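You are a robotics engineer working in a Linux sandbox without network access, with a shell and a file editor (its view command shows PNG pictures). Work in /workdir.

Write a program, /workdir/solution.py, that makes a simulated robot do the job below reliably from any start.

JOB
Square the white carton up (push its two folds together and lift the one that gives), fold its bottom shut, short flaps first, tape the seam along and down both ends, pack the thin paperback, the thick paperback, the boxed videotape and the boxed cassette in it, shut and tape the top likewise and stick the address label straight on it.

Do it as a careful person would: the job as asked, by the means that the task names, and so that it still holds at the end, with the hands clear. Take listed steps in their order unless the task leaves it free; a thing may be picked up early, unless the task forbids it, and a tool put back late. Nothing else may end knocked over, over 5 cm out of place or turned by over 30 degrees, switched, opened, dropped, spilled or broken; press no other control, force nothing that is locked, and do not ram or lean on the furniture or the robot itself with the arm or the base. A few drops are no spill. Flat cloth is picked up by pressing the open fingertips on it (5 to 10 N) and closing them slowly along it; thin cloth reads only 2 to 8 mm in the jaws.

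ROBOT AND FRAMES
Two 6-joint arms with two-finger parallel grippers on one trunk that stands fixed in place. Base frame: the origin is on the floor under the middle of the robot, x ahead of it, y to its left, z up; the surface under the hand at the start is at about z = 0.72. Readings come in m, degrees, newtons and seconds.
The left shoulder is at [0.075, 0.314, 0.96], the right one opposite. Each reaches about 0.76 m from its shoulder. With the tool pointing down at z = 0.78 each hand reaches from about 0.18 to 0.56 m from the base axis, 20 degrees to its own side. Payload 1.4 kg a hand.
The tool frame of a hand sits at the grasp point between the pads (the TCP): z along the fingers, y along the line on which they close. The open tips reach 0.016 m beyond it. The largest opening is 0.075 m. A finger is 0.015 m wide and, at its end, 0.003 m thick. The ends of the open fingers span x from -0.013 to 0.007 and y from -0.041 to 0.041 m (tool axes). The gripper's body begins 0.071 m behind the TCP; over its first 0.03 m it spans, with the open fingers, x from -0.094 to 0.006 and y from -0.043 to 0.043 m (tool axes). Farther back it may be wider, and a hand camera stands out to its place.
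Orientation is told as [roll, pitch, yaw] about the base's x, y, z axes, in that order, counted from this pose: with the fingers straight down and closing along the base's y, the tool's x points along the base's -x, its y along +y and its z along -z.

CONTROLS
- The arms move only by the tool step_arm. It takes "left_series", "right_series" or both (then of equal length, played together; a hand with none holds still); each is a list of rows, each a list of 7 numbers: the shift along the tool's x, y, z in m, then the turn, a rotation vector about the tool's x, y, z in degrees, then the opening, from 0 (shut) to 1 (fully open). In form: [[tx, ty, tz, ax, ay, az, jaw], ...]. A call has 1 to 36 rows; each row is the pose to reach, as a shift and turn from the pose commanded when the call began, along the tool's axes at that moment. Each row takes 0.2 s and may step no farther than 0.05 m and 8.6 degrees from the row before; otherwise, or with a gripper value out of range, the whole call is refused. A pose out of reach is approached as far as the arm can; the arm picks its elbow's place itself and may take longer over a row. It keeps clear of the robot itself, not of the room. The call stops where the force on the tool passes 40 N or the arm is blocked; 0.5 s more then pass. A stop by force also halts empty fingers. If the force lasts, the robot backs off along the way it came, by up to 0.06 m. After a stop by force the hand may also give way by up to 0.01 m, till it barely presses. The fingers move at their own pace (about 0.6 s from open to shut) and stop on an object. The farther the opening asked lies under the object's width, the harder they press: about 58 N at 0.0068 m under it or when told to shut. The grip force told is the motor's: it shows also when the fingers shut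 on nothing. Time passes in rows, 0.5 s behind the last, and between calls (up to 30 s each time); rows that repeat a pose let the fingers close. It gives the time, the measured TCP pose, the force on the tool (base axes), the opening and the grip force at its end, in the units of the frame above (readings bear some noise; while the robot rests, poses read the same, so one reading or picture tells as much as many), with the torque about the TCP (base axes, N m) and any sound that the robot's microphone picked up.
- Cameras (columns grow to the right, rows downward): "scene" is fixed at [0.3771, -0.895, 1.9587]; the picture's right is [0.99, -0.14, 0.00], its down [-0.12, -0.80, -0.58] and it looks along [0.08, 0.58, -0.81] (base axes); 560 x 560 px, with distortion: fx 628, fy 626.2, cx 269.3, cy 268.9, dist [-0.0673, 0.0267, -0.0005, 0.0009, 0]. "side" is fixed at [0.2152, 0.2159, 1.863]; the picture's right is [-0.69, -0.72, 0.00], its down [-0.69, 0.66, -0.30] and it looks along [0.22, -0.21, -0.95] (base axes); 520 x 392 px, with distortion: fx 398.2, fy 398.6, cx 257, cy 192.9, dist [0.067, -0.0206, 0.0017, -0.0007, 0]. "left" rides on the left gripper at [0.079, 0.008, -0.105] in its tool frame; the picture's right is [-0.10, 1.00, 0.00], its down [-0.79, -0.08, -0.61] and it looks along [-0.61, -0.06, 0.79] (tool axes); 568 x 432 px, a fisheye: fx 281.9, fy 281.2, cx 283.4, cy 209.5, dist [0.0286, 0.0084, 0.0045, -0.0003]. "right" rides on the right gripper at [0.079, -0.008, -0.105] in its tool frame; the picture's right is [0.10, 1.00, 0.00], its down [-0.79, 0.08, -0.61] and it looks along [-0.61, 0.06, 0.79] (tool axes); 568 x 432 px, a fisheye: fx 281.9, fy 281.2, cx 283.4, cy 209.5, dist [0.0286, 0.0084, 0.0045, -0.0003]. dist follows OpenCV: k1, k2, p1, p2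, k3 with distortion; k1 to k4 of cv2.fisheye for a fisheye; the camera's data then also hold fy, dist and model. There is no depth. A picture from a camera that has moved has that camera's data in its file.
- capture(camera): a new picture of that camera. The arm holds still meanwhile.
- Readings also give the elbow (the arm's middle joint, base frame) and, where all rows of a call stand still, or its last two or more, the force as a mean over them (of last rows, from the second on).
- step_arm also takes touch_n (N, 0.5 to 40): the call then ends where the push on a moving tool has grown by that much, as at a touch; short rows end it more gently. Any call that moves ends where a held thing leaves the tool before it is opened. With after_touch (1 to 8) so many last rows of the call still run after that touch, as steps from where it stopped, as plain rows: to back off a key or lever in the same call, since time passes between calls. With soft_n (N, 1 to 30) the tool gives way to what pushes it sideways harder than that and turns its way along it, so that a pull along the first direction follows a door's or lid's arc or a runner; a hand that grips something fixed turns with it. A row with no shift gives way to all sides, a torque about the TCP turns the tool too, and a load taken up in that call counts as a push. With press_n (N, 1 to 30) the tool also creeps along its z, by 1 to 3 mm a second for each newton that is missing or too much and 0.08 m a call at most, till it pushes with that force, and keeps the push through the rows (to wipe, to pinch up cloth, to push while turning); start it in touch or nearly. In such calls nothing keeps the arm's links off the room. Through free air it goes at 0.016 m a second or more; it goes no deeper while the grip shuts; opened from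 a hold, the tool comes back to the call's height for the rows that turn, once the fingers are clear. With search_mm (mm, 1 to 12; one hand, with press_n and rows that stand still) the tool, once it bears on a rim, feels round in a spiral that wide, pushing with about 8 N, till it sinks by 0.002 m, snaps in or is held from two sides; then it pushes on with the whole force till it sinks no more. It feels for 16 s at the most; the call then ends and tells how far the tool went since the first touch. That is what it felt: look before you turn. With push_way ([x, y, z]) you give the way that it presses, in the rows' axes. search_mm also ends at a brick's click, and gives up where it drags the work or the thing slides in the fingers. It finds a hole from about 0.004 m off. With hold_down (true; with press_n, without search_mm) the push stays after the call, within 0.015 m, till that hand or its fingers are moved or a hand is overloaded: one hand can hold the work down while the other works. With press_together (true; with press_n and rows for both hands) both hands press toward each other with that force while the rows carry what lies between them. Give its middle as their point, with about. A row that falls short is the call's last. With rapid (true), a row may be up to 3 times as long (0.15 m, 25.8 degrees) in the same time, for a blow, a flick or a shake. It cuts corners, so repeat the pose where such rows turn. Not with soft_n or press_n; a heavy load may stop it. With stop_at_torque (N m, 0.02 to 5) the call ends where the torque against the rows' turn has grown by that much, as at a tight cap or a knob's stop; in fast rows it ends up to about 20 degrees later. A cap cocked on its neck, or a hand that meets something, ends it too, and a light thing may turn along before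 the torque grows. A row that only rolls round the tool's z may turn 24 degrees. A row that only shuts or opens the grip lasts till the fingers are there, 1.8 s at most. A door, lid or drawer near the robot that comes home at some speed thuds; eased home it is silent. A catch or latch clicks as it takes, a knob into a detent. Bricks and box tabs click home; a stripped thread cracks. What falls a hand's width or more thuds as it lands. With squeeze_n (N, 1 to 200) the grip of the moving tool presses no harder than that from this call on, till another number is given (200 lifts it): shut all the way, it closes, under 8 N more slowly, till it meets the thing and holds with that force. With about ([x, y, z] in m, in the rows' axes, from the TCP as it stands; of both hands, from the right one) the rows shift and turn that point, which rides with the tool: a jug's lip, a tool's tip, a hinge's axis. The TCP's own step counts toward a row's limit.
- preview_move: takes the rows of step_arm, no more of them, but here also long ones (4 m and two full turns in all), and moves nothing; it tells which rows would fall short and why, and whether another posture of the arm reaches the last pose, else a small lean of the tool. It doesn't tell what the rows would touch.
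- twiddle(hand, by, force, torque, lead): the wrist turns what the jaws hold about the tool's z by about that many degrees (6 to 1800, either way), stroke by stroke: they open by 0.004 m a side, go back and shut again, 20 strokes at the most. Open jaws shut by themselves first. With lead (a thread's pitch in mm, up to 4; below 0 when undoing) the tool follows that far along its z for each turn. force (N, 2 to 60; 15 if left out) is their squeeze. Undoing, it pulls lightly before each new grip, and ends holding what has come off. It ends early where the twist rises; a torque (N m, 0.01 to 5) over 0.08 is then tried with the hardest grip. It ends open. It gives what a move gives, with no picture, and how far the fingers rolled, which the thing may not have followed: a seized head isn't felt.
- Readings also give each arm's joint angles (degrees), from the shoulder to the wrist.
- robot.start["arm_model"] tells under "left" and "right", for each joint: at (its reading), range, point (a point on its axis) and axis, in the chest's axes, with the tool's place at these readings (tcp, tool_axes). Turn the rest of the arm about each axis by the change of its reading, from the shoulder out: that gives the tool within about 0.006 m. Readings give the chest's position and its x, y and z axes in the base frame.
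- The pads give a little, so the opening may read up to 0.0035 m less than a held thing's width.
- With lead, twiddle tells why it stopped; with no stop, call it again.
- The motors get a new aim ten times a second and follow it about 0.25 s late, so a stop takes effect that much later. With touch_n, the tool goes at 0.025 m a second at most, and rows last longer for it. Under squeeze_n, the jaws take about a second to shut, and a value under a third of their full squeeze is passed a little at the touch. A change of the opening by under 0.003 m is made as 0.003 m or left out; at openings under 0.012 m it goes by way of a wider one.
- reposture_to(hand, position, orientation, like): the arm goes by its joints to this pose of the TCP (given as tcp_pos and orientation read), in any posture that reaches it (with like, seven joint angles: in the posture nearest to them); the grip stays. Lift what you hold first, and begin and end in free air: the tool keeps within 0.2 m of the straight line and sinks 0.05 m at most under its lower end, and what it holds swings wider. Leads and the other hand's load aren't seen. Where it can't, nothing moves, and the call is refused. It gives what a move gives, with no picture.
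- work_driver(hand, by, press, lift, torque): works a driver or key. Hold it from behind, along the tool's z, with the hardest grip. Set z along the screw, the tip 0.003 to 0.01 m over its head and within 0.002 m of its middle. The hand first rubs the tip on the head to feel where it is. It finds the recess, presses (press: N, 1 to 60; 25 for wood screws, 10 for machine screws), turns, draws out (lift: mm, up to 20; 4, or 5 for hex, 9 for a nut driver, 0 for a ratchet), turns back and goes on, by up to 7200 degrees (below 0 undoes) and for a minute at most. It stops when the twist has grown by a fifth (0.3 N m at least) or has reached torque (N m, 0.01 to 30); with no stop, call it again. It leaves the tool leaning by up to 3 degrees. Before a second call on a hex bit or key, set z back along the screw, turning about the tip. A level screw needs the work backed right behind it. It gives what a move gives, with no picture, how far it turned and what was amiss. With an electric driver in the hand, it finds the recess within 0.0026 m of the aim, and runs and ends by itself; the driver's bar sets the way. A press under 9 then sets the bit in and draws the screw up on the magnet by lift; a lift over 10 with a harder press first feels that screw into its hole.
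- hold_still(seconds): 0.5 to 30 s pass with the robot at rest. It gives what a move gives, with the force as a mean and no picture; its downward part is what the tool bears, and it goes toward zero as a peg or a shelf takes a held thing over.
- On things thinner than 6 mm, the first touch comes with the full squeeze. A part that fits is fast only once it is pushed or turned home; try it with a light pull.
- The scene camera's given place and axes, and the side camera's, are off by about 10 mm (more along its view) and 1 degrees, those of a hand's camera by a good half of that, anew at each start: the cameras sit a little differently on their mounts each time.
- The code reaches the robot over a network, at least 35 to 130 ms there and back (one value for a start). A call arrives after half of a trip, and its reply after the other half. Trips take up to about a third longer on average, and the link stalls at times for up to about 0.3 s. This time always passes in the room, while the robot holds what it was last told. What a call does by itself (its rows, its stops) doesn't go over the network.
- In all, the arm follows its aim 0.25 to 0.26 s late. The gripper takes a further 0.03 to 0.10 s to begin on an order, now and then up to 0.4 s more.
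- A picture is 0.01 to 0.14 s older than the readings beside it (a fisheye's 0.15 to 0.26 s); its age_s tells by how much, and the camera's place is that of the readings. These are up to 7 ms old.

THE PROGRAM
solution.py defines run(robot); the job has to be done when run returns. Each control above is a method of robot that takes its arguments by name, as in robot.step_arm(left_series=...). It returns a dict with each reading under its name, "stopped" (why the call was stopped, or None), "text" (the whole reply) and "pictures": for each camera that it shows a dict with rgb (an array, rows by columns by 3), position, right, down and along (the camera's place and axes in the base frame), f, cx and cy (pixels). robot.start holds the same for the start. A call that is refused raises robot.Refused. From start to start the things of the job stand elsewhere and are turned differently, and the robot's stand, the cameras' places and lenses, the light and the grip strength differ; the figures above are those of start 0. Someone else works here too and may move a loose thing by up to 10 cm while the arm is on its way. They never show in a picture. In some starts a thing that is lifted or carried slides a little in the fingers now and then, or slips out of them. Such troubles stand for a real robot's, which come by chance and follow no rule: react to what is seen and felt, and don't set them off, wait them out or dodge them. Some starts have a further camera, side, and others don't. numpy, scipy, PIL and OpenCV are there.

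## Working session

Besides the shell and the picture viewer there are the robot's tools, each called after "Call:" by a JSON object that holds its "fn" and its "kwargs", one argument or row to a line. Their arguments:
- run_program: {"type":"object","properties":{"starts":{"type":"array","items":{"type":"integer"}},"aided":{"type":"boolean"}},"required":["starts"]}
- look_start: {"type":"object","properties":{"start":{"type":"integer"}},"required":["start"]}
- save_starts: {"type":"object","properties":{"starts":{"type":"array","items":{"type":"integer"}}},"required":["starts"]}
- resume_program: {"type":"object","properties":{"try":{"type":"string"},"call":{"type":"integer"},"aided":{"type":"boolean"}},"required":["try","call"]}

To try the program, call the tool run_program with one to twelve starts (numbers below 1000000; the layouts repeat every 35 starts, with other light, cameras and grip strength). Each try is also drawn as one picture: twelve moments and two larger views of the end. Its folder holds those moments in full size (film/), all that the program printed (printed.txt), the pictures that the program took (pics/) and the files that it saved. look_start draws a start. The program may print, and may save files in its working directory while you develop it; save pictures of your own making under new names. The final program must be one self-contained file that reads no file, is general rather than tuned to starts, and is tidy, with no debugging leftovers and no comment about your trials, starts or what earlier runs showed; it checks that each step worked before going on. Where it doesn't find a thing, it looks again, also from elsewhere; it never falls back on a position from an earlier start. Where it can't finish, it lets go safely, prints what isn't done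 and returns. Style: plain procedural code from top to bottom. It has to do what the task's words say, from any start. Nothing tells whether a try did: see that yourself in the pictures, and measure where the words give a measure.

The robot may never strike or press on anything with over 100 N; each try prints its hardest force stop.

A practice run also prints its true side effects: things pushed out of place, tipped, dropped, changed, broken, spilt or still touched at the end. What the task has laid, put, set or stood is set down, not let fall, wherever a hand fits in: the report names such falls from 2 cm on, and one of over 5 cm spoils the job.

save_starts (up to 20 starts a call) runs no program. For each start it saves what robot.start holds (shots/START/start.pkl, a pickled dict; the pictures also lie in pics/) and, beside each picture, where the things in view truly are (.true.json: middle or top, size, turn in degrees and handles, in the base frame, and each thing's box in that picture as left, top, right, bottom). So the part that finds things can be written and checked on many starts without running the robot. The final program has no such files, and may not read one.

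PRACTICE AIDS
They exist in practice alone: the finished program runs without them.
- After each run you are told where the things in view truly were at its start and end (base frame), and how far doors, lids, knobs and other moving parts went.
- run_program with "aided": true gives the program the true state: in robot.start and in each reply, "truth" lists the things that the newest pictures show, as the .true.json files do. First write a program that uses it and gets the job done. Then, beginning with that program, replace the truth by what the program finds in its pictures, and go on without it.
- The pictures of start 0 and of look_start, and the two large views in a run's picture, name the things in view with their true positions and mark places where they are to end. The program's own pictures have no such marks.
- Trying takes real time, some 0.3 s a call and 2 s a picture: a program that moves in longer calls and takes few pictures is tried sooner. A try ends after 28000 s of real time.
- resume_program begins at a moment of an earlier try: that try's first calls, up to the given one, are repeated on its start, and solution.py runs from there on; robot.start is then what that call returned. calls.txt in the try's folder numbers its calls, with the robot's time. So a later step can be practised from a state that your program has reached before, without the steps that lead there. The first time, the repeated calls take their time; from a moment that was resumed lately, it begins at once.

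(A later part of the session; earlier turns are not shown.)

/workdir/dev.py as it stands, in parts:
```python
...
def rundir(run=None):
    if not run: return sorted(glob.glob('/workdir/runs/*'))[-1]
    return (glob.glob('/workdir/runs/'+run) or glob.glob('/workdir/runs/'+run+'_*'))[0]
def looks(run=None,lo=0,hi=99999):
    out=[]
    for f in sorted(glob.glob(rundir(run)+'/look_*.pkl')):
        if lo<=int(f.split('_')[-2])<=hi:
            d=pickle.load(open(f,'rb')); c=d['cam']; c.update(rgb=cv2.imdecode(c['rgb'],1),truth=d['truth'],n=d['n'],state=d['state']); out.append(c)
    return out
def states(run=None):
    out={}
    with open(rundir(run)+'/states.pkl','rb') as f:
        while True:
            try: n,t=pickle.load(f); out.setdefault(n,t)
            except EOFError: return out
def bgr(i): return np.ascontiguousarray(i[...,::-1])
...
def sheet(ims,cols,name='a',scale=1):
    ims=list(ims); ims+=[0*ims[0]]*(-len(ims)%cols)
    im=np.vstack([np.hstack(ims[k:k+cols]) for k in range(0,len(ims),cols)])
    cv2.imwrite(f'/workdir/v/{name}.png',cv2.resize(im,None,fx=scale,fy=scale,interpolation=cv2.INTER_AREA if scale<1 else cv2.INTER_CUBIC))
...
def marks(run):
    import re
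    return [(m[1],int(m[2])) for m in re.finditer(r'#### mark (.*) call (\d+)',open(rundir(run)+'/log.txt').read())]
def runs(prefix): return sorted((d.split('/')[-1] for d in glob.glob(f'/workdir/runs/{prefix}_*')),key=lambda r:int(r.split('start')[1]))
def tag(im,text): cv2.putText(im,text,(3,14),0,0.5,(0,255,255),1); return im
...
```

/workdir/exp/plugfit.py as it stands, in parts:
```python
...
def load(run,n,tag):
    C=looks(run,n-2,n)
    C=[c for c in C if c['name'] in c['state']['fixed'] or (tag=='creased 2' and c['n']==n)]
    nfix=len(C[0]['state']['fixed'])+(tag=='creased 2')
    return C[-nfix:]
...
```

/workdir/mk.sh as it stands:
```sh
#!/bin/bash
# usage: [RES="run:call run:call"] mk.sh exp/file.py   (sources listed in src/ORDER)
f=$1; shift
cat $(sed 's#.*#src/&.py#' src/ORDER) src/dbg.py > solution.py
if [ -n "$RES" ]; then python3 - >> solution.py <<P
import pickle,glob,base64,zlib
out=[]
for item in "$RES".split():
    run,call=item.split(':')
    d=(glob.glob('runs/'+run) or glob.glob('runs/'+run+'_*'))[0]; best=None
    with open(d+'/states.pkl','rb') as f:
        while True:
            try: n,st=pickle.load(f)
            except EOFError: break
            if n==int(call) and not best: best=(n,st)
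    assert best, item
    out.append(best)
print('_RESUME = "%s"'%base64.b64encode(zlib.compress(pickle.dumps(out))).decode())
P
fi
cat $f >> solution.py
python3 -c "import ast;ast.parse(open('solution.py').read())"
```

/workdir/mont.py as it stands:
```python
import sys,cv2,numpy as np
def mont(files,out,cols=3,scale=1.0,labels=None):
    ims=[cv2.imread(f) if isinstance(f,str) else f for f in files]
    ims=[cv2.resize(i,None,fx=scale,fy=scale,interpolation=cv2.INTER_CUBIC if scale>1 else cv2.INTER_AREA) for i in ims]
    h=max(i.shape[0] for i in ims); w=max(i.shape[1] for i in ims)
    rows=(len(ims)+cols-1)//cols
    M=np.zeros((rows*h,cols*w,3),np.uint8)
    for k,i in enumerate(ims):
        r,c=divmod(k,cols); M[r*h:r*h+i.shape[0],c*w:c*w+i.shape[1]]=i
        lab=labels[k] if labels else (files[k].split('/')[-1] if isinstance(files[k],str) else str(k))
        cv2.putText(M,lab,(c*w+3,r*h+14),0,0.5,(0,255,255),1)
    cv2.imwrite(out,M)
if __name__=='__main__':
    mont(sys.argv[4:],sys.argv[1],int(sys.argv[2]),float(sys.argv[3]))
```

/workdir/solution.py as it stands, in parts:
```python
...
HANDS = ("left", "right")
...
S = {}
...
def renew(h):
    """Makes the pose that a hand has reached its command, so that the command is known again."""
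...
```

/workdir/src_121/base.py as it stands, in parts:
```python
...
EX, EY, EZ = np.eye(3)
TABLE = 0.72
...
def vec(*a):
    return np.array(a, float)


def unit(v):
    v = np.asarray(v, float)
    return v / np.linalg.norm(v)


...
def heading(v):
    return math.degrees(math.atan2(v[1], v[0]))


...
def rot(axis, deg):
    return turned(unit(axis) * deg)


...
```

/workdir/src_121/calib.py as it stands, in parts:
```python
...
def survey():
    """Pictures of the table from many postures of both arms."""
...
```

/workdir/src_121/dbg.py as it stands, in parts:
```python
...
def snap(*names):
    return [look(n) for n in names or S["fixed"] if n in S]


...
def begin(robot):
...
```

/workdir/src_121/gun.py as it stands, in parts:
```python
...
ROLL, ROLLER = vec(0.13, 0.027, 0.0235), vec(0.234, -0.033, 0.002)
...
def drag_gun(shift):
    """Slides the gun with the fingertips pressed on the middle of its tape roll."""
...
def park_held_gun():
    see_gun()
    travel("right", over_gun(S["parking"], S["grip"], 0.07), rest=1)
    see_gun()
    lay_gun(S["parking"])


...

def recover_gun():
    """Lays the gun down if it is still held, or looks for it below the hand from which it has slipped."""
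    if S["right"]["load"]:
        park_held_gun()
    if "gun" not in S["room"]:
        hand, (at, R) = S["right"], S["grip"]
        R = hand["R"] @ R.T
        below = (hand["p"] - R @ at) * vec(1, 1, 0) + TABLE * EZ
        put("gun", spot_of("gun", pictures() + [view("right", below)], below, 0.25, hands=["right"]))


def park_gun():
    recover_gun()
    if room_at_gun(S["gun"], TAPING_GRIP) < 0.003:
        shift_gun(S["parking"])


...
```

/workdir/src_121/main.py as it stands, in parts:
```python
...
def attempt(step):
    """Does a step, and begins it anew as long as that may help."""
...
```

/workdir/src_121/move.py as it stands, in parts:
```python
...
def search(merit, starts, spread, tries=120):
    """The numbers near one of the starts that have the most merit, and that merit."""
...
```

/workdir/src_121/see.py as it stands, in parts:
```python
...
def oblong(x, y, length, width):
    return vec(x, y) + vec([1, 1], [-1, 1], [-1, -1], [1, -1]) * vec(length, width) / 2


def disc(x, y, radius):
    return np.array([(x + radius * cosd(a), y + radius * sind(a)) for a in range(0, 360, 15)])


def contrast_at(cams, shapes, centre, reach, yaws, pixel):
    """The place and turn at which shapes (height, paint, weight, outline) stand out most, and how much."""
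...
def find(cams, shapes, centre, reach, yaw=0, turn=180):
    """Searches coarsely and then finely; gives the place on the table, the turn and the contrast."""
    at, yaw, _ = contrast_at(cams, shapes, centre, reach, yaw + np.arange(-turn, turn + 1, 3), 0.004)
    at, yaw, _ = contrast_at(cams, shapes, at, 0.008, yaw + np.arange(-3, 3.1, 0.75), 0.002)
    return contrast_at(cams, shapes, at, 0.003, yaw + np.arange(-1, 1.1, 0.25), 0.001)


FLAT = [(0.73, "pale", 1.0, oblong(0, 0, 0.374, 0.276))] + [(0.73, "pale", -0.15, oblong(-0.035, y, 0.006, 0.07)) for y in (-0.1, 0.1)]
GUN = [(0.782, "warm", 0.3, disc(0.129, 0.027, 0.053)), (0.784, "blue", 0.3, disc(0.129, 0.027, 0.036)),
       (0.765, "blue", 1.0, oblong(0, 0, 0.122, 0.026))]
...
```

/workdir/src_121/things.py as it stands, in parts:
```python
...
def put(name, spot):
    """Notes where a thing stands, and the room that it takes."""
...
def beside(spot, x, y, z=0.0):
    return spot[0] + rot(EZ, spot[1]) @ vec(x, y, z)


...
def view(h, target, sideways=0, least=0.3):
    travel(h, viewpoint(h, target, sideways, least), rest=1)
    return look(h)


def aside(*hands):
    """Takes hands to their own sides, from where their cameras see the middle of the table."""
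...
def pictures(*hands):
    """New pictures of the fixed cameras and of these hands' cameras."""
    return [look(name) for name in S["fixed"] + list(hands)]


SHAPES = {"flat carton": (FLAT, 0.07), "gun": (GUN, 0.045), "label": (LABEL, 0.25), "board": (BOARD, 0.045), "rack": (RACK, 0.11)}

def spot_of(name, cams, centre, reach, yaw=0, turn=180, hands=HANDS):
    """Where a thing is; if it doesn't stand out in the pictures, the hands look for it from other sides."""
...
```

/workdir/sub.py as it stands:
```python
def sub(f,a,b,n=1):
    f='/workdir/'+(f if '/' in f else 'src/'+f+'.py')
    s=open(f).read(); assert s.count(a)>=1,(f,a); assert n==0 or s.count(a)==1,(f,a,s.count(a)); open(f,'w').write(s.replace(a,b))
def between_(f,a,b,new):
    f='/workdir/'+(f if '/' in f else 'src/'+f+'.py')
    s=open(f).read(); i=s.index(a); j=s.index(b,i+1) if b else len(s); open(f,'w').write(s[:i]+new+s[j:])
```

```bash
cd /workdir && sed -n '/^def hold_shut/,/^def /p' src/fold.py; cat > exp/res128.py <<'E'
E
sed '/^def run(robot)/,$d' src/main.py > exp/res128.py; cat >> exp/res128.py <<'E'
def run(robot):
    begin(robot)
    for h in HANDS:
        S[h].update(jaw=min(1.0, S[h]["width"] / 0.075), load=[], weight=None)
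        renew(h)
    snap("scene", "side")
    tg("start")
    try:
        attempt(tape_seam)
    except Trouble as why:
        print(why)
E
grep -n "def tg" -A14 src/dbg.py src/main.py exp/*.py | head -30; RES="123_start128:236" ./mk.sh exp/res128.py; grep -c "def tg" solution.py
```

```text
def hold_shut():
    crease_long_flaps()
    approach(left=on_both(44, 0 * EZ, 0.055, 0.15))
    go(left=on_both(44, 0 * EZ, 0.055))
    reach_to("left", on_both(44, 0 * EZ, 0.02), 1)
    go(left=[on_both(angle, -force * EZ) for angle, force in ((44, 0), (55, 4), (66, 9), (78, 14), (90, 18))], step=0.012)
    watch("right", flaps=(90, 88, 90, 88)); check("held", ["left"])
    _, across, height = (finger_now("left") - rim_at()) @ S["carton"]["R"]
    if abs(across) > 0.006 or height > 0.012:
        go(left=[on_both(44, 0 * EZ), on_both(44, 0 * EZ, 0.055)])
        S["carton"]["flaps"][0, 1::2] = 40
        raise Again("the long flaps are not both held down")


def on_both(angle, force, above=0.0, d=0.05):
src/dbg.py:166:def tg(tag):
src/dbg.py-167-    g = truth().get("blue tape gun")
src/dbg.py-168-    if not g or not g["fresh"]:
src/dbg.py-169-        return log("   G", tag, "unseen", "w", S["right"]["width"])
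src/dbg.py-170-    G, mineG = true_grip(), S["grip"]
src/dbg.py-171-    log("   G", tag, "n", S["robot"].n, "handle", np.round(1000 * mine(g["handles"][0])), g["yaw"], g["tilt"], "w", S["right"]["width"], "grip", np.round(1000 * mineG[0]), "true", np.round(1000 * G[0]),
src/dbg.py-172-        "rot", np.round(rotvec(G[1] @ mineG[1].T), 1), "err", np.round(1000 * (S["right"]["p"] - S["right"]["aim"][0])), "q", np.round(S["right"]["q"]))
src/dbg.py-173-
src/dbg.py-174-
src/dbg.py-175-def report(step):
src/dbg.py-176-    if S["robot"].start.get("truth") or truth():
src/dbg.py-177-        snap("side" if "side" in S else "scene")
src/dbg.py-178-    g = S["grip"]; a = roller_now(); R = S["carton"]["R"]
src/dbg.py-179-    if "blue tape gun" in truth():
src/dbg.py-180-        S["grip"] = true_grip()
--
exp/lib.py:91:def tg(tag):
exp/lib.py-92-    g = truth()["blue tape gun"]
exp/lib.py-93-    log("   G", tag, g["fresh"], g["centre"], g["yaw"], g["tilt"], g["handles"], "w", S["right"]["width"], "F", S["right"]["force"], "err", np.round(1000 * (S["right"]["p"] - S["right"]["aim"][0])), "q", np.round(S["right"]["q"]))
exp/lib.py-94-
exp/lib.py-95-
exp/lib.py-96-def true_grip():
exp/lib.py-97-    """the hand's pose in the gun's frame, from the truth"""
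exp/lib.py-98-    g, r = truth()["blue tape gun"], S["right"]
exp/lib.py-99-    h = vec(*g["handles"][0]); u = unit(vec(*g["centre"]) - h)
exp/lib.py-100-    y = -r["R"][:, 1]; y = unit(y - u * (y @ u))
exp/lib.py-101-    Rg = np.column_stack([u, y, np.cross(u, y)]) @ rot(EZ, -math.degrees(math.atan2(0.018, 0.0925)))
exp/lib.py-102-    return Rg.T @ (r["p"] - h), Rg.T @ r["R"]
exp/lib.py-103-
exp/lib.py-104-
1
```

Call:
{"fn": "resume_program", "kwargs": {
  "try": "122_start128",
  "call": 227,
  "aided": true
}}

```text
start 128: the program ran to its end; ended at 458 s after 80 calls; force stops 0; side effects: none; picture: runs/125_start128/film.png
truly, at the start (base frame, m): white carton middle [0.486, -0.02, 0.722], turned -65.0 degrees; thin paperback middle [0.586, 0.195, 0.782], turned 116.0 degrees; white carton inside top [0.434, -0.044, 0.798], turned -65.0 degrees; thick paperback middle [0.561, 0.245, 0.783], turned 116.0 degrees; boxed videotape middle [0.535, 0.298, 0.78], turned 116.0 degrees; boxed cassette middle [0.511, 0.345, 0.763], turned 116.0 degrees; address label middle [0.388, -0.53, 0.803], turned -91.0 degrees; white carton left bottom flap middle [0.383, -0.029, 0.728], turned to 0.0 degrees (shut 90.0, open 0.0); white carton front bottom flap middle [0.394, -0.062, 0.722], turned to 0.0 degrees (shut 90.0, open 0.0); white carton back bottom flap middle [0.457, -0.198, 0.731], turned to 0.0 degrees (shut 90.0, open 0.0); white carton left wall middle [0.471, 0.012, 0.728], turned to 2.0 degrees (shut 90.0, open 0.0); white carton back wall middle [0.549, -0.155, 0.731], turned to 178.0 degrees (shut 90.0, open 0.0); white carton right wall middle [0.564, -0.187, 0.724], turned to 2.0 degrees (shut 90.0, open 0.0); white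 carton left top flap middle [0.559, 0.053, 0.728], turned to 0.0 degrees (shut 90.0, open 0.0); white carton front top flap middle [0.578, 0.023, 0.722], turned to 0.0 degrees (shut 90.0, open 0.0); order rack middle [0.549, 0.27, 0.735], turned 116.0 degrees
truly, at the end (base frame, m): white carton middle [0.396, -0.067, 0.859], turned -51.0 degrees; thin paperback middle [0.586, 0.195, 0.782], turned 116.0 degrees; white carton inside top [0.456, -0.019, 0.916], turned -51.0 degrees; thick paperback middle [0.561, 0.245, 0.783], turned 116.0 degrees; boxed videotape middle [0.535, 0.298, 0.78], turned 116.0 degrees; boxed cassette middle [0.511, 0.345, 0.763], turned 116.0 degrees; address label middle [0.388, -0.53, 0.803], turned -91.0 degrees; white carton left bottom flap middle [0.41, 0.039, 0.92], turned to 87.2 degrees (shut 90.0, open 0.0); white carton front bottom flap middle [0.419, -0.048, 0.945], turned to 52.4 degrees (shut 90.0, open 0.0); white carton back bottom flap middle [0.492, 0.01, 0.945], turned to 52.7 degrees (shut 90.0, open 0.0); white carton left wall middle [0.386, 0.069, 0.859], turned to 89.9 degrees (shut 90.0, open 0.0); white carton front top flap middle [0.396, -0.066, 0.758], turned to 1.2 degrees (shut 90.0, open 0.0); white carton right bottom flap middle [0.502, -0.076, 0.92], turned to 87.2 degrees (shut 90.0, open 0.0); white carton back wall middle [0.516, 0.029, 0.859], turned to 90.1 degrees (shut 90.0, open 0.0); white carton left top flap middle [0.386, 0.069, 0.762], turned to -0.0 degrees (shut 90.0, open 0.0); white carton right wall middle [0.526, -0.106, 0.859], turned to 89.9 degrees (shut 90.0, open 0.0)
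truly, parts that move: white carton left bottom flap turns from 90 (shut) to 0 (open) degrees: 0 at the start, 0 to 108.8 on the way, 87.2 at the end; white carton front bottom flap turns from 90 (shut) to 0 (open) degrees: 0 at the start, 0 to 90.3 on the way, 52.4 at the end; white carton back bottom flap turns from 90 (shut) to 0 (open) degrees: 0 at the start, -21 to 90.3 on the way, 52.7 at the end; white carton left wall turns from 90 (shut) to 0 (open) degrees: 2 at the start, 2 to 135.1 on the way, 89.9 at the end; white carton back wall turns from 90 (shut) to 0 (open) degrees: 178 at the start, 45 to 178 on the way, 90.1 at the end; white carton right wall turns from 90 (shut) to 0 (open) degrees: 2 at the start, 2 to 135.1 on the way, 89.9 at the end; white carton left top flap turns from 90 (shut) to 0 (open) degrees: 0 at the start, 0 to 0 on the way, -0 at the end; white carton front top flap turns from 90 (shut) to 0 (open) degrees: 0 at the start, 0 to 3.2 on the way, 1.2 at the end
the tape gun is not gripped
```

```bash
cd /workdir && cut -c1-220 runs/125_start128/log.txt | head -60
```

```text
   G start n 240 handle [ 359. -476.  845.] 36.0 36 w 0.0191 grip [40.  0. -3.] true [  48. -102.  104.] rot [  0.4 -49.4   0.8] err [ 0. -0. -1.] q [-34.  12. 111.  30.  69.  96.]
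   find gun [ 0.261 -0.473] 89.5 0.14
#### mark parked call 244 t 380.8
   bring 0 0.0207
   [creased] t=389.0 n=250 at [456. -32. 860.] az 130.8 sh 90 fl [90. 88. 90. 93.] seen 0.73 | err [-0. -0. -0.] -1.1 tilt 90 | b53 f52 l87 l90 r87
   [held] t=399.1 n=260 at [457. -32. 859.] az 131.1 sh 91 fl [90. 88. 90. 88.] seen 0.85 | err [-2. -0. -1.] -0.8 tilt 90 | b90 f90 l90 l90 r90
        l tip [47.  0.  6.] err [-57. -10.  64.] rerr [-4. 18. -1.] F [-1. -1. 17.] w 0.0436
#### mark held call 260 t 399.1
   find gun [ 0.265 -0.39 ] 88.8 0.13
   room at gun 0.0436
   find gun [ 0.269 -0.309] 86.8 0.08
   room at gun 0.0464
   find gun [ 0.272 -0.232] 89.8 0.12
   room at gun 0.0416
   find gun [ 0.271 -0.165] 90.0 0.12
   room at gun -0.0029
   AGAIN the tape gun lies the wrong way
   find gun [ 0.271 -0.186] 89.8 0.1
   room at gun -0.0038
   find gun [ 0.271 -0.206] 89.8 0.11
   room at gun 0.0096
   find gun [ 0.272 -0.224] 89.8 0.11
   room at gun 0.0211
   find gun [ 0.275 -0.142] 89.8 0.09
   room at gun -0.0355
   find gun [ 0.275 -0.073] 89.8 0.1
   room at gun -0.0117
   find gun [ 0.275 -0.042] 89.8 0.1
   room at gun 0.0051
```

```bash
cd /workdir && cat > exp/gunroll.py <<'E'
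exec(open('/workdir/dev.py').read())
import re
log=lambda *a:None
R=sum([runs(p) for p in ('120','121','123')],[])
ROLLS=[(0.782,"warm",1.0,disc(0,0,0.053)),(0.784,"blue",1.0,disc(0,0,0.036))]
for r in R[int(sys.argv[1])::2]:
    txt=open(rundir(r)+'/log.txt').read()
    ns=[int(x) for x in re.findall(r'G taken n (\d+)',txt)]
    st=states(r); m=dict(marks(r)); S.clear(); S.update(st[m['find the things']])
    sets=[('survey',looks(r,0,m['find the things']),S['gun'])]
    for n in ns[:3]:
        L=looks(r,n-12,n-2); k=max(i for i,c in enumerate(L) if c['name']=='right'); nf=len(S['fixed'])
        sets.append((n,L[k-nf:k+1],st[n-1]['gun']))
    out=[]
    for name,cams,g in sets:
        if name=='survey':
            sv=pickle.load(open(rundir(r)+'/survey.pkl','rb')) if glob.glob(rundir(r)+'/survey.pkl') else None
            if not sv: continue
            cams=cams[:len(sv)]
            for c,(a,Rr) in zip(cams,sv): c['at'],c['R']=a,Rr
        hub=beside(g,0.129,0.027)
        a,_,c=contrast_at(cams,ROLLS,hub,0.25,[0],0.004)
        fals=max(contrast_at(cams,ROLLS,hub+0.14*vec(x,y,0),0.08,[0],0.004)[2] for x in (-1,0,1) for y in (-1,0,1) if x or y)
        h=contrast_at(cams,GUN[2:],g[0],0.004,[g[1]],0.004)[2]
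        out.append(f"{str(name)[:3]}: d{1000*np.linalg.norm(a-hub):.0f} roll {c:.2f} false {fals:.2f} handle {h:.2f} |")
    print(r,len(S['fixed']),*out,flush=True)
E
(python3 exp/gunroll.py 0 > /tmp/a0 2>&1 & python3 exp/gunroll.py 1 > /tmp/a1 2>&1; wait); cat /tmp/a0 /tmp/a1
```

```text
120_start75 2 249: d0 roll 1.02 false 0.25 handle 0.38 | 290: d0 roll 1.04 false 0.27 handle 0.30 | 665: d0 roll 1.07 false 0.30 handle 0.30 |
120_start83 2 236: d0 roll 1.04 false 0.24 handle 0.41 | 278: d0 roll 1.14 false 0.28 handle 0.34 | 659: d0 roll 1.12 false 0.29 handle 0.34 |
Traceback (most recent call last):
  File "/workdir/exp/gunroll.py", line 9, in <module>
    st=states(r); m=dict(marks(r)); S.clear(); S.update(st[m['find the things']])
                                                           ~^^^^^^^^^^^^^^^^^^^
KeyError: 'find the things'
120_start78 2 221: d0 roll 1.12 false 0.32 handle 0.32 | 249: d0 roll 1.06 false 0.29 handle 0.34 | 629: d0 roll 1.07 false 0.25 handle 0.34 |
120_start87 2 229: d0 roll 1.03 false 0.26 handle 0.39 | 288: d0 roll 1.34 false 0.30 handle 0.34 | 674: d0 roll 1.34 false 0.32 handle 0.35 |
120_start99 2
120_start107 2 310: d0 roll 1.19 false 0.27 handle 0.35 | 355: d0 roll 1.19 false 0.25 handle 0.33 | 748: d0 roll 1.21 false 0.26 handle 0.29 |
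121_start99 2 229: d0 roll 1.03 false 0.26 handle 0.35 | 270: d0 roll 1.11 false 0.24 handle 0.31 | 650: d0 roll 1.13 false 0.24 handle 0.34 |
121_start114 2 208: d0 roll 1.04 false 0.25 handle 0.37 | 236: d4 roll 1.14 false 0.26 handle 0.33 | 628: d0 roll 1.16 false 0.24 handle 0.31 |
121_start116 2 215: d0 roll 0.98 false 0.29 handle 0.40 | 242: d0 roll 1.24 false 0.28 handle 0.30 | 603: d0 roll 1.25 false 0.28 handle 0.30 |
121_start118 2 236: d0 roll 1.05 false 0.23 handle 0.38 | 279: d0 roll 1.32 false 0.29 handle 0.33 | 710: d0 roll 1.36 false 0.31 handle 0.32 |
121_start120 2 265: d0 roll 1.19 false 0.25 handle 0.39 | 292: d0 roll 1.16 false 0.25 handle 0.32 | 656: d0 roll 0.95 false 0.24 handle 0.31 |
121_start144 2 211: d0 roll 1.03 false 0.38 handle 0.33 | 238: d0 roll 1.20 false 0.26 handle 0.32 | 635: d0 roll 1.21 false 0.24 handle 0.32 |
123_start132 2 395: d0 roll 1.08 false 0.23 handle 0.39 | 422: d0 roll 1.17 false 0.28 handle 0.32 | 786: d0 roll 1.16 false 0.29 handle 0.31 |
```

```bash
cd /workdir && grep -n "def mine" -A6 src/dbg.py; cat > exp/gunroll.py <<'E'
exec(open('/workdir/dev.py').read())
import re
log=lambda *a:None
R=sum([runs(p) for p in ('116','121','123')],[])
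G2=[(z,k,1.0,o) for z,k,w,o in GUN]
for r in R[int(sys.argv[1])::2]:
    txt=open(rundir(r)+'/log.txt').read()
    T=[(int(a),np.array([float(x) for x in b.split()])/1000,float(c)) for a,b,c in re.findall(r'G taken n (\d+) handle \[(.*?)\] (\S+)',txt)]
    m=dict(marks(r))
    if 'find the things' not in m: continue
    st=states(r); S.clear(); S.update(st[m['find the things']])
    sets=[]
    for n,h,yaw in T[:2]:
        L=looks(r,n-12,n-2); k=max(i for i,c in enumerate(L) if c['name']=='right'); nf=len(S['fixed'])
        sets.append((n,L[k-nf:k+1],(h*vec(1,1,0)+TABLE*EZ,yaw)))
    out=[]
    for name,cams,g in sets:
        for G in (GUN,G2):
            a,y,c=find(cams,G,g[0],0.12,g[1],40)
            out.append(f"{np.round((a-g[0])[:2]@rot(EZ,g[1])[:2,:2]*1000)} {y-g[1]:.1f} c{c:.2f}")
        f=max(find(cams,G2,g[0]+d,0.06,0,180)[2] for d in (vec(-0.1,-0.25,0),vec(0.25,-0.2,0)))
        out.append(f"false {f:.2f} |")
    print(r,len(S['fixed']),re.search('find gun.*',txt)[0][-5:],*out,flush=True)
E
(python3 exp/gunroll.py 0 > /tmp/a0 2>&1 & python3 exp/gunroll.py 1 > /tmp/a1 2>&1; wait); cat /tmp/a0 /tmp/a1; grep -n "def calibrate" -A50 src/calib.py | grep -n "cam\[" 
```

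```text
133:def mine(p):
134-    R, t = S.get("frame", (np.eye(2), 0))
135-    return np.r_[R @ np.array(p[:2]) + t, p[2]]
136-
137-
138-def check(tag, hands=()):
139-    """the standing carton's estimate against the truth"""
116_start89 2  0.15 [-2. -1.] -0.5 c0.32 [-2.  0.] -0.8 c0.77 false 0.12 | [ 0. -3.] 0.2 c0.31 [ 0. -3.] 0.2 c0.78 false 0.12 |
116_start91 2  0.08 [-3. -1.] -0.2 c0.32 [-3. -1.] -0.2 c0.75 false 0.03 | [0. 0.] 0.5 c0.28 [0. 0.] 0.5 c0.72 false 0.07 |
116_start93 2  0.12 [ 3. -0.] -1.0 c0.27 [ 2. -0.] -1.0 c0.47 false 0.08 | [0. 0.] -0.8 c0.26 [0. 0.] -0.8 c0.63 false 0.06 |
116_start95 2  0.15 [-3.  2.] 0.0 c0.31 [-3.  2.] 0.0 c0.70 false 0.12 | [-1. -2.] -0.8 c0.25 [ 0. -2.] -0.5 c0.65 false 0.61 |
116_start97 2  0.07 [ 1. -0.] -0.8 c0.32 [ 1. -0.] -0.8 c0.67 false 0.07 | [ 1. -3.] 1.2 c0.25 [0. 1.] -0.5 c0.62 false 0.05 |
116_start99 2  0.09 [-4.  1.] -0.8 c0.38 [-4.  1.] -0.8 c0.86 false 0.04 | [0. 0.] 0.8 c0.25 [0. 1.] 0.5 c0.65 false 0.57 |
121_start94 2  0.06 [0. 2.] -0.5 c0.27 [-1.  1.] -0.2 c0.54 false 0.09 | [-1. -2.] 1.0 c0.24 [-1.  3.] -1.0 c0.62 false 0.06 |
121_start113 2 2 0.1 [-5.  0.] -0.8 c0.35 [-5.  0.] -0.8 c0.83 false 0.05 | [1. 1.] -0.8 c0.27 [1. 1.] -0.8 c0.70 false 0.62 |
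121_start115 2  0.13 [1. 0.] 0.0 c0.38 [1. 0.] 0.0 c0.81 false 0.10 | [-2. -1.] -1.0 c0.29 [-2. -1.] -1.0 c0.71 false 0.10 |
121_start117 2  0.07 [-3.  1.] -1.2 c0.29 [-3.  1.] -1.2 c0.64 false 0.08 | [ 1. -1.] 0.2 c0.29 [ 1. -1.] 0.2 c0.72 false 0.07 |
121_start119 2  0.07 [-4. -1.] 0.2 c0.31 [-4. -1.] 0.2 c0.70 false 0.09 | [ 1. -1.] -0.2 c0.30 [ 1. -1.] -0.2 c0.72 false 0.04 |
121_start121 2  0.11 [-3. -1.] 0.0 c0.30 [-3. -1.] 0.2 c0.67 false 0.06 | [-1. -1.] 0.0 c0.22 [-2.  3.] -1.8 c0.61 false 0.04 |
123_start128 2  0.14 [-4.  0.] -1.0 c0.29 [-5.  0.] -1.0 c0.60 false 0.10 | [-1. -1.] 0.2 c0.26 [-1. -1.] 0.0 c0.60 false 0.07 |
116_start90 2 5 0.1 [-4. -1.] -1.0 c0.33 [-4. -1.] -1.0 c0.80 false 0.08 | [-0. -4.] -0.5 c0.29 [-2.  1.] -2.5 c0.68 false 0.08 |
116_start92 2  0.07 [-5. -1.] 0.0 c0.31 [-5. -1.] 0.0 c0.77 false 0.11 | [-1.  1.] -0.8 c0.28 [-2.  6.] -2.8 c0.72 false 0.07 |
116_start94 2  0.06 [3. 2.] 0.8 c0.28 [2. 2.] 0.8 c0.56 false 0.06 | [ 1. -1.] 0.8 c0.26 [ 1. -1.] 0.8 c0.65 false 0.07 |
116_start96 2  0.08 [-3. -1.] 0.5 c0.33 [-3. -1.] 0.5 c0.80 false 0.06 | [-1.  0.] 0.0 c0.28 [-1.  0.] 0.0 c0.72 false 0.17 |
116_start98 2  0.06 [-4. -0.] -1.0 c0.30 [-4. -0.] -1.0 c0.70 false 0.08 | [ 1. -1.] -1.0 c0.29 [ 1. -1.] -1.0 c0.75 false 0.05 |
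116_start100 2  0.11 [-2.  1.] 0.0 c0.31 [-2.  1.] 0.0 c0.75 false 0.05 | [-1.  1.] -0.5 c0.31 [0. 0.] 0.0 c0.74 false 0.08 |
121_start99 2  0.11 [-2.  0.] 0.0 c0.31 [-2.  0.] 0.0 c0.66 false 0.06 | [-0.  2.] -0.5 c0.27 [-1.  3.] -1.0 c0.68 false 0.10 |
121_start114 2  0.08 [-1. -2.] -0.2 c0.29 [-1. -2.] -0.2 c0.70 false 0.11 | [-1. -3.] 0.5 c0.31 [-1. -3.] 0.5 c0.73 false 0.09 |
121_start116 2 0 0.1 [-2.  0.] -0.2 c0.30 [-2.  0.] -0.2 c0.66 false 0.07 | [-1.  5.] -1.2 c0.27 [-1.  1.] 0.2 c0.67 false 0.06 |
121_start118 2 5 0.1 [-2.  1.] -0.8 c0.32 [-2.  1.] -0.8 c0.78 false 0.12 | [-1.  2.] -0.2 c0.28 [-1.  2.] -0.2 c0.72 false 0.64 |
121_start120 2  0.11 [-4. -0.] -0.5 c0.37 [-4. -0.] -0.5 c0.88 false 0.06 | [-1. -1.] 0.2 c0.30 [-1. -1.] 0.2 c0.72 false 0.10 |
121_start144 2  0.11 [-4. -0.] -0.2 c0.31 [-4. -0.] -0.2 c0.73 false 0.07 | [ 0. -1.] 0.0 c0.29 [ 0. -1.] 0.0 c0.72 false 0.06 |
123_start132 2  0.08 [-1.  2.] -0.5 c0.30 [-1.  2.] -0.5 c0.68 false 0.08 | [-0. -3.] 1.8 c0.26 [ 1. -2.] 1.8 c0.66 false 0.03 |
```

```bash
cd /workdir && python3 - <<'E'
exec(open('sub.py').read())
sub('see','''GUN = [(0.782, "warm", 0.3, disc(0.129, 0.027, 0.053)), (0.784, "blue", 0.3, disc(0.129, 0.027, 0.036)),''','''GUN = [(0.782, "warm", 1.0, disc(0.129, 0.027, 0.053)), (0.784, "blue", 1.0, disc(0.129, 0.027, 0.036)),''')
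sub('things','''"gun": (GUN, 0.045)''','''"gun": (GUN, 0.09)''')
E
grep -n '"gun"' src/*.py | grep -v "^src/gun.py" | cut -c1-170; RES="123_start128:236" ./mk.sh exp/res128.py
```

```text
src/dbg.py:128:    a, b = np.array(a)[:, :2], np.array([S["label"][0], S["gun"][0], S["rack"][0]])[:, :2]
src/tape.py:68:        go(right=over_gun(S["gun"], S["grip"], 0.1), step=0.02, rest=1)
src/things.py:24:        parts = {"gun": [(0, 0, 0.124, 0.025, 0.77), (0.06, 0, 0.025, 0.07, 0.786), (0.129, 0.027, 0.106, 0.06, 0.786),
src/things.py:101:SHAPES = {"flat carton": (FLAT, 0.07), "gun": (GUN, 0.09), "label": (LABEL, 0.25), "board": (BOARD, 0.045), "rack": (RACK, 0.11)}
src/things.py:140:    put("gun", spot_of("gun", cams, S["board"][0], 0.2, hands=["right"]))
```

Call:
{"fn": "resume_program", "kwargs": {
  "try": "122_start128",
  "call": 227,
  "aided": true
}}

```text
start 128: the program ran to its end; ended at 421 s after 42 calls; force stops 0; side effects: none; picture: runs/126_start128/film.png
truly, at the start (base frame, m): white carton middle [0.486, -0.02, 0.722], turned -65.0 degrees; thin paperback middle [0.586, 0.195, 0.782], turned 116.0 degrees; white carton inside top [0.434, -0.044, 0.798], turned -65.0 degrees; thick paperback middle [0.561, 0.245, 0.783], turned 116.0 degrees; boxed videotape middle [0.535, 0.298, 0.78], turned 116.0 degrees; boxed cassette middle [0.511, 0.345, 0.763], turned 116.0 degrees; address label middle [0.388, -0.53, 0.803], turned -91.0 degrees; white carton left bottom flap middle [0.383, -0.029, 0.728], turned to 0.0 degrees (shut 90.0, open 0.0); white carton front bottom flap middle [0.394, -0.062, 0.722], turned to 0.0 degrees (shut 90.0, open 0.0); white carton back bottom flap middle [0.457, -0.198, 0.731], turned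 to 0.0 degrees (shut 90.0, open 0.0); white carton left wall middle [0.471, 0.012, 0.728], turned to 2.0 degrees (shut 90.0, open 0.0); white carton back wall middle [0.549, -0.155, 0.731], turned to 178.0 degrees (shut 90.0, open 0.0); white carton right wall middle [0.564, -0.187, 0.724], turned to 2.0 degrees (shut 90.0, open 0.0); white carton left top flap middle [0.559, 0.053, 0.728], turned to 0.0 degrees (shut 90.0, open 0.0); white carton front top flap middle [0.578, 0.023, 0.722], turned to 0.0 degrees (shut 90.0, open 0.0); order rack middle [0.549, 0.27, 0.735], turned 116.0 degrees
truly, at the end (base frame, m): white carton middle [0.402, -0.081, 0.859], turned -48.0 degrees; thin paperback middle [0.586, 0.195, 0.782], turned 116.0 degrees; white carton inside top [0.46, -0.03, 0.916], turned -48.0 degrees; thick paperback middle [0.561, 0.245, 0.783], turned 116.0 degrees; boxed videotape middle [0.535, 0.298, 0.78], turned 116.0 degrees; boxed cassette middle [0.511, 0.345, 0.763], turned 116.0 degrees; address label middle [0.388, -0.53, 0.803], turned -91.0 degrees; white carton back bottom flap middle [0.495, 0.001, 0.945], turned to 52.8 degrees (shut 90.0, open 0.0); white carton front bottom flap middle [0.425, -0.061, 0.945], turned to 52.5 degrees (shut 90.0, open 0.0); white carton left bottom flap middle [0.411, 0.025, 0.92], turned to 87.2 degrees (shut 90.0, open 0.0); blue tape gun middle [0.361, -0.389, 0.787], turned 81.0 degrees; label feeder middle [0.414, -0.531, 0.765], turned -91.0 degrees; white carton right bottom flap middle [0.509, -0.085, 0.92], turned to 87.2 degrees (shut 90.0, open 0.0); white carton back wall middle [0.518, 0.021, 0.859], turned to 90.2 degrees (shut 90.0, open 0.0); taping board middle [0.454, -0.463,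 0.724], turned -91.0 degrees; white carton right wall middle [0.534, -0.114, 0.859], turned to 89.8 degrees (shut 90.0, open 0.0)
truly, parts that move: white carton left bottom flap turns from 90 (shut) to 0 (open) degrees: 0 at the start, 0 to 87.2 on the way, 87.2 at the end; white carton front bottom flap turns from 90 (shut) to 0 (open) degrees: 0 at the start, 0 to 52.5 on the way, 52.5 at the end; white carton back bottom flap turns from 90 (shut) to 0 (open) degrees: 0 at the start, 0 to 52.8 on the way, 52.8 at the end; white carton left wall turns from 90 (shut) to 0 (open) degrees: 2 at the start, 2 to 89.8 on the way, 89.8 at the end; white carton back wall turns from 90 (shut) to 0 (open) degrees: 178 at the start, 90.2 to 178 on the way, 90.2 at the end; white carton right wall turns from 90 (shut) to 0 (open) degrees: 2 at the start, 2 to 89.8 on the way, 89.8 at the end; white carton left top flap turns from 90 (shut) to 0 (open) degrees: 0 at the start, 0 to 0 on the way, -0 at the end; white carton front top flap turns from 90 (shut) to 0 (open) degrees: 0 at the start, 0 to 1.2 on the way, 1.2 at the end
the tape gun is not gripped
```

```bash
cd /workdir && grep -v "see gun\|  R [0-9]\|heard" runs/126_start128/log.txt | cut -c1-220 | head -60
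```

```text
   G start n 240 handle [ 359. -476.  845.] 36.0 36 w 0.0191 grip [40.  0. -3.] true [  48. -102.  104.] rot [  0.4 -49.4   0.8] err [ 0. -0. -1.] q [-34.  12. 111.  30.  69.  96.]
   find gun [ 0.262 -0.438] -90.5 0.16
   find gun [ 0.251 -0.386] -75.5 0.07
   find gun [ 0.367 -0.296] -58.8 0.16
   room at gun 0.0483
   find gun [ 0.323 -0.388] -22.5 0.14
   room at gun 0.0104
   find gun [ 0.315 -0.436] 14.2 0.1
   room at gun 0.0038
   find gun [ 0.229 -0.557] 3.0 0.1
   room at gun 0.0105
   find gun [ 0.259 -0.454] 37.5 0.07
   find gun [ 0.284 -0.454] 42.0 0.07
   find gun [ 0.286 -0.455] 43.0 0.06
   find gun [ 0.288 -0.456] 44.0 0.06
   room at gun 0.0117
   find gun [ 0.296 -0.366] 42.2 0.06
   find gun [ 0.315 -0.479] 64.2 0.14
   room at gun -0.0065
```

```bash
cd /workdir && rm -f v/a.png; python3 - <<'E'
exec(open('dev.py').read())
L=looks('126_start128'); print([(c['n'],c['name']) for c in L])
S.update(states('126_start128')[L[4]['n']])
print([ (n,t) for n,t in L[4]['truth'].items() if 'gun' in n])
ims=[]
for c in L[2:10]:
    im=bgr(c['rgb']).copy(); im[c['hidden']>0]//=3
    ims.append(tag(cv2.resize(im,(500,400)),f"{c['n']} {c['name']}"))
sheet(ims,3)
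ROLLS=[(0.782,"warm",1.0,disc(0,0,0.053)),(0.784,"blue",1.0,disc(0,0,0.036))]
for z in (0,0.015,0.03):
  print(contrast_at(L[2:5],[(a+z,b,c,d) for a,b,c,d in ROLLS],vec(0.4,-0.4,TABLE),0.25,[0],0.004))
E
```

```text
[(239, 'scene'), (240, 'side'), (241, 'scene'), (242, 'side'), (244, 'right'), (246, 'scene'), (247, 'side'), (248, 'right'), (250, 'right'), (252, 'scene'), (253, 'side'), (254, 'right'), (256, 'scene'), (257, 'side'), (258, 'right'), (260, 'scene'), (261, 'side'), (262, 'right'), (264, 'scene'), (265, 'side'), (266, 'right'), (268, 'right'), (270, 'right'), (272, 'right'), (274, 'scene'), (275, 'side'), (276, 'right'), (278, 'right')]
[('blue tape gun', {'name': 'blue tape gun', 'centre': [0.42, -0.414, 0.798], 'size': [0.307, 0.125, 0.058], 'yaw': 36.0, 'tilt': 36, 'foot_top_z': [0.682, 0.913], 'handles': [[0.364, -0.475, 0.845]], 'fresh': True})]
(array([ 0.44 , -0.384,  0.72 ]), 0.0, 0.42124372720718384)
(array([ 0.432, -0.388,  0.72 ]), 0.0, 0.5059337615966797)
(array([ 0.424, -0.396,  0.72 ]), 0.0, 0.5026131868362427)
```

View /workdir/v/a.png

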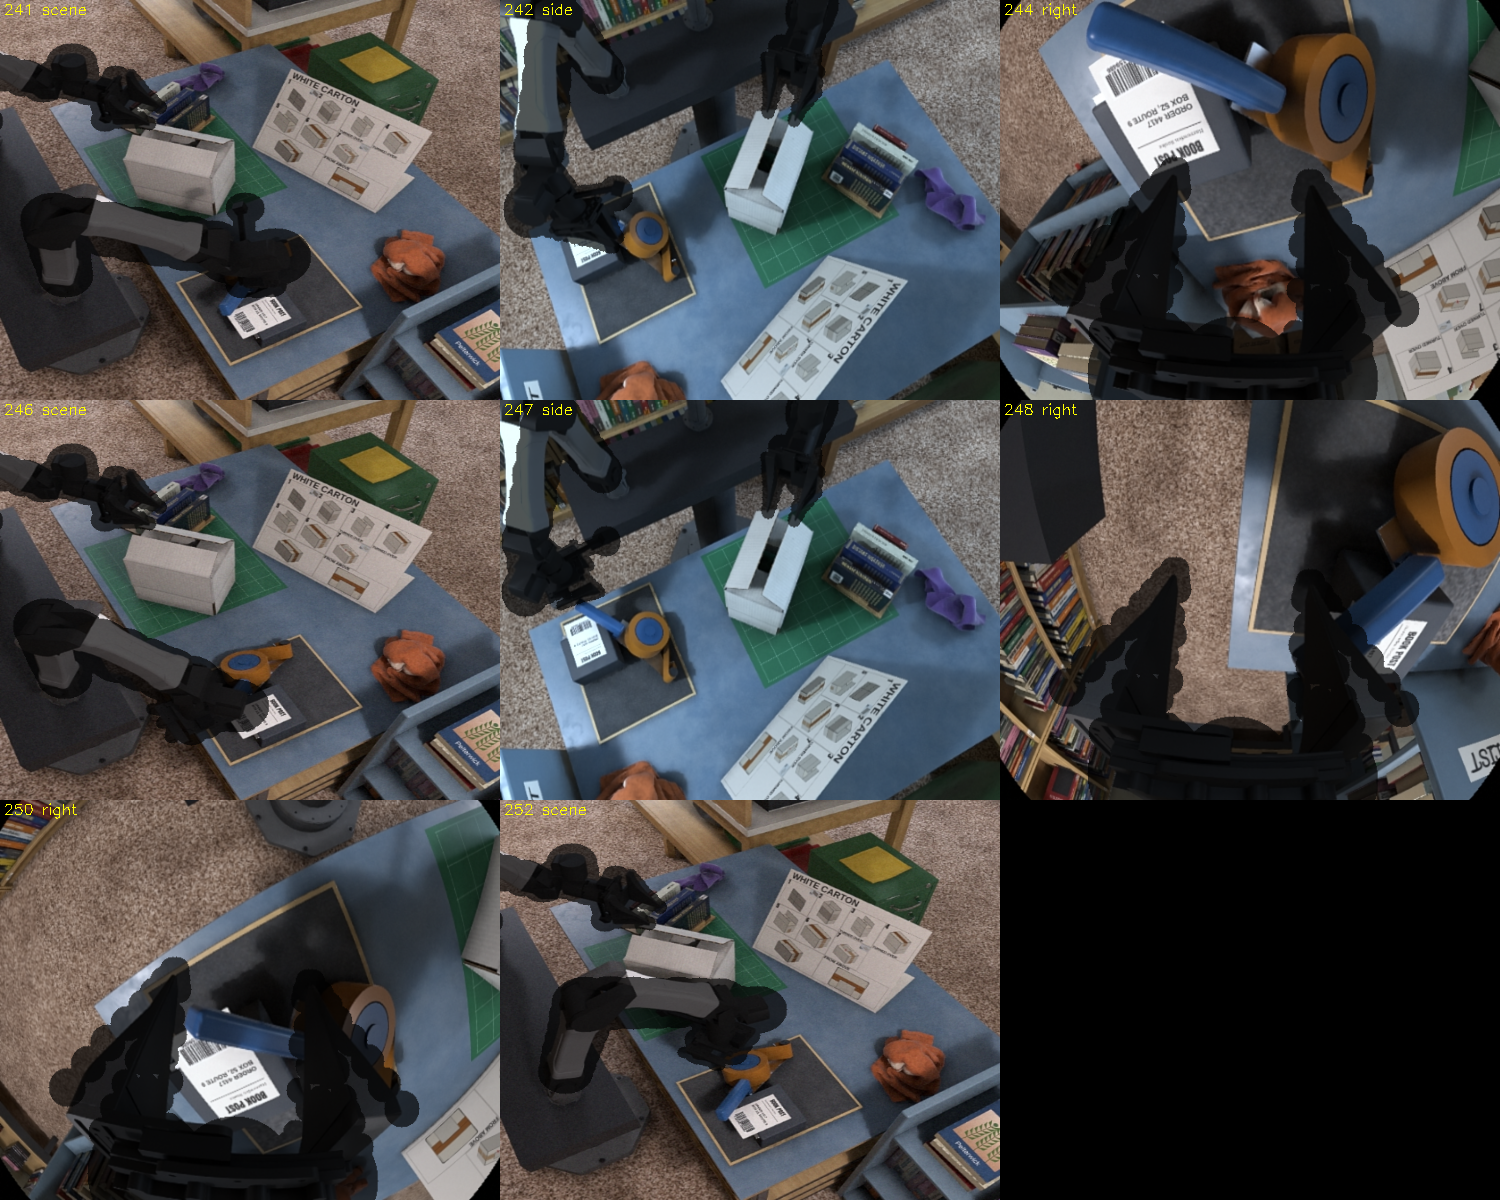

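```bash
cd /workdir && ls -d runs/*_start* | wc -l; grep -l "mark tape the bottom" runs/*/log.txt | wc -l; grep -B3 -A3 "lost what it held" runs/*/log.txt | grep -v "^--" | cut -c1-190 | tail -150
```

```text
270
86
runs/100_start18/log.txt-   room at gun 0.0195
runs/100_start18/log.txt-   G taken n 227 handle [ 323. -438.  757.] 37.0 0 w 0.0218 grip [39.  0. -4.] true [39. -2. -4.] rot [ 0.  -0.1  0.2] err [-4.  2.  0.] q [-30.  28. 129.  23.  88. 
runs/100_start18/log.txt-   !! call 228 step_arm stopped in row 7 (right hand): the held thing left the tool; the commanded pose is now the measured one
runs/100_start18/log.txt:   AGAIN the right hand lost what it held
runs/100_start18/log.txt-   find gun [ 0.319 -0.458] 33.5 0.29
runs/100_start18/log.txt-#### mark parked call 236 t 377.6
runs/100_start18/log.txt-   bring 0 0.0211
```

```bash
cd /workdir && python3 - <<'E'
exec(open('sub.py').read())
sub('see','''GUN = [(0.782, "warm", 1.0, disc(0.129, 0.027, 0.053)), (0.784, "blue", 1.0, disc(0.129, 0.027, 0.036)),
       (0.765, "blue", 1.0, oblong(0, 0, 0.122, 0.026))]''','''HUB = [(0.782, "warm", 1.0, disc(0, 0, 0.053)), (0.784, "blue", 1.0, disc(0, 0, 0.036))]
GUN = [(*shape[:3], shape[3] + (0.129, 0.027)) for shape in HUB] + [(0.765, "blue", 1.0, oblong(0, 0, 0.122, 0.026))]''')
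between_('gun','def recover_gun():','def park_gun','''def find_fallen_gun(below):
    """Finds the gun near a point. Where its roll is tipped beside the label feeder, it leans on that, and is dragged off."""
    for _ in range(5):
        aside("right")
        cams = pictures() + [view("right", below, least=0.38)]
        hub, _, contrast = max((contrast_at(cams, [(z + up, *rest) for z, *rest in HUB], below, 0.3, [0], 0.004) for up in (0, 0.015)),
                               key=lambda found: found[2])
        away = hub - beside(S["label"], 0.026, 0)
        log("   hub", hub, contrast, away); tg("fallen")
        if not 0.4 < contrast < 0.8 or np.linalg.norm(away) > 0.22:
            break
        put("gun", (beside((hub, heading(away)), *-ROLL[:2]), heading(away)))
        drag_gun(0.04 * unit(away))
    put("gun", spot_of("gun", cams, below, 0.25, hands=["right"]))


def recover_gun():
    """Lays the gun down if it is still held, or looks for it below the hand from which it has slipped."""
    if S["right"]["load"]:
        park_held_gun()
    if "gun" not in S["room"]:
        hand, (at, R) = S["right"], S["grip"]
        find_fallen_gun((hand["p"] - hand["R"] @ R.T @ at) * vec(1, 1, 0) + TABLE * EZ)


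''')
E
RES="123_start128:236" ./mk.sh exp/res128.py
```

```text
(no output)
```

Call:
{"fn": "resume_program", "kwargs": {
  "try": "122_start128",
  "call": 227,
  "aided": true
}}

```text
start 128: the program ran to its end; ended at 457 s after 63 calls; force stops 0; side effects: none; picture: runs/127_start128/film.png
truly, at the start (base frame, m): white carton middle [0.486, -0.02, 0.722], turned -65.0 degrees; thin paperback middle [0.586, 0.195, 0.782], turned 116.0 degrees; white carton inside top [0.434, -0.044, 0.798], turned -65.0 degrees; thick paperback middle [0.561, 0.245, 0.783], turned 116.0 degrees; boxed videotape middle [0.535, 0.298, 0.78], turned 116.0 degrees; boxed cassette middle [0.511, 0.345, 0.763], turned 116.0 degrees; address label middle [0.388, -0.53, 0.803], turned -91.0 degrees; white carton left bottom flap middle [0.383, -0.029, 0.728], turned to 0.0 degrees (shut 90.0, open 0.0); white carton front bottom flap middle [0.394, -0.062, 0.722], turned to 0.0 degrees (shut 90.0, open 0.0); white carton back bottom flap middle [0.457, -0.198, 0.731], turned to 0.0 degrees (shut 90.0, open 0.0); white carton left wall middle [0.471, 0.012, 0.728], turned to 2.0 degrees (shut 90.0, open 0.0); white carton back wall middle [0.549, -0.155, 0.731], turned to 178.0 degrees (shut 90.0, open 0.0); white carton right wall middle [0.564, -0.187, 0.724], turned to 2.0 degrees (shut 90.0, open 0.0); white carton left top flap middle [0.559, 0.053, 0.728], turned to 0.0 degrees (shut 90.0, open 0.0); white carton front top flap middle [0.578, 0.023, 0.722], turned to 0.0 degrees (shut 90.0, open 0.0); order rack middle [0.549, 0.27, 0.735], turned 116.0 degrees
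truly, at the end (base frame, m): white carton middle [0.402, -0.081, 0.859], turned -48.0 degrees; thin paperback middle [0.586, 0.195, 0.782], turned 116.0 degrees; white carton inside top [0.46, -0.03, 0.916], turned -48.0 degrees; thick paperback middle [0.561, 0.245, 0.783], turned 116.0 degrees; boxed videotape middle [0.535, 0.298, 0.78], turned 116.0 degrees; boxed cassette middle [0.511, 0.345, 0.763], turned 116.0 degrees; address label middle [0.388, -0.531, 0.803], turned -91.0 degrees; white carton back bottom flap middle [0.495, 0.001, 0.945], turned to 52.8 degrees (shut 90.0, open 0.0); white carton front bottom flap middle [0.425, -0.061, 0.945], turned to 52.5 degrees (shut 90.0, open 0.0); white carton left bottom flap middle [0.411, 0.025, 0.92], turned to 87.2 degrees (shut 90.0, open 0.0); label feeder middle [0.414, -0.532, 0.765], turned -91.0 degrees; blue tape gun middle [0.403, -0.414, 0.792], turned 52.0 degrees; white carton right bottom flap middle [0.509, -0.085, 0.92], turned to 87.2 degrees (shut 90.0, open 0.0); taping board middle [0.454, -0.464, 0.724], turned -91.0 degrees; white carton back wall middle [0.518, 0.021, 0.859], turned to 90.2 degrees (shut 90.0, open 0.0); white carton right wall middle [0.534, -0.114, 0.859], turned to 89.8 degrees (shut 90.0, open 0.0)
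truly, parts that move: white carton left bottom flap turns from 90 (shut) to 0 (open) degrees: 0 at the start, 0 to 87.2 on the way, 87.2 at the end; white carton front bottom flap turns from 90 (shut) to 0 (open) degrees: 0 at the start, 0 to 52.5 on the way, 52.5 at the end; white carton back bottom flap turns from 90 (shut) to 0 (open) degrees: 0 at the start, 0 to 52.8 on the way, 52.8 at the end; white carton left wall turns from 90 (shut) to 0 (open) degrees: 2 at the start, 2 to 2 on the way, 2 at the end; white carton back wall turns from 90 (shut) to 0 (open) degrees: 178 at the start, 90.2 to 178 on the way, 90.2 at the end; white carton right wall turns from 90 (shut) to 0 (open) degrees: 2 at the start, 2 to 89.8 on the way, 89.8 at the end; white carton left top flap turns from 90 (shut) to 0 (open) degrees: 0 at the start, 0 to 0 on the way, -0 at the end; white carton front top flap turns from 90 (shut) to 0 (open) degrees: 0 at the start, 0 to 1.2 on the way, 1.2 at the end
the tape gun is not gripped
```

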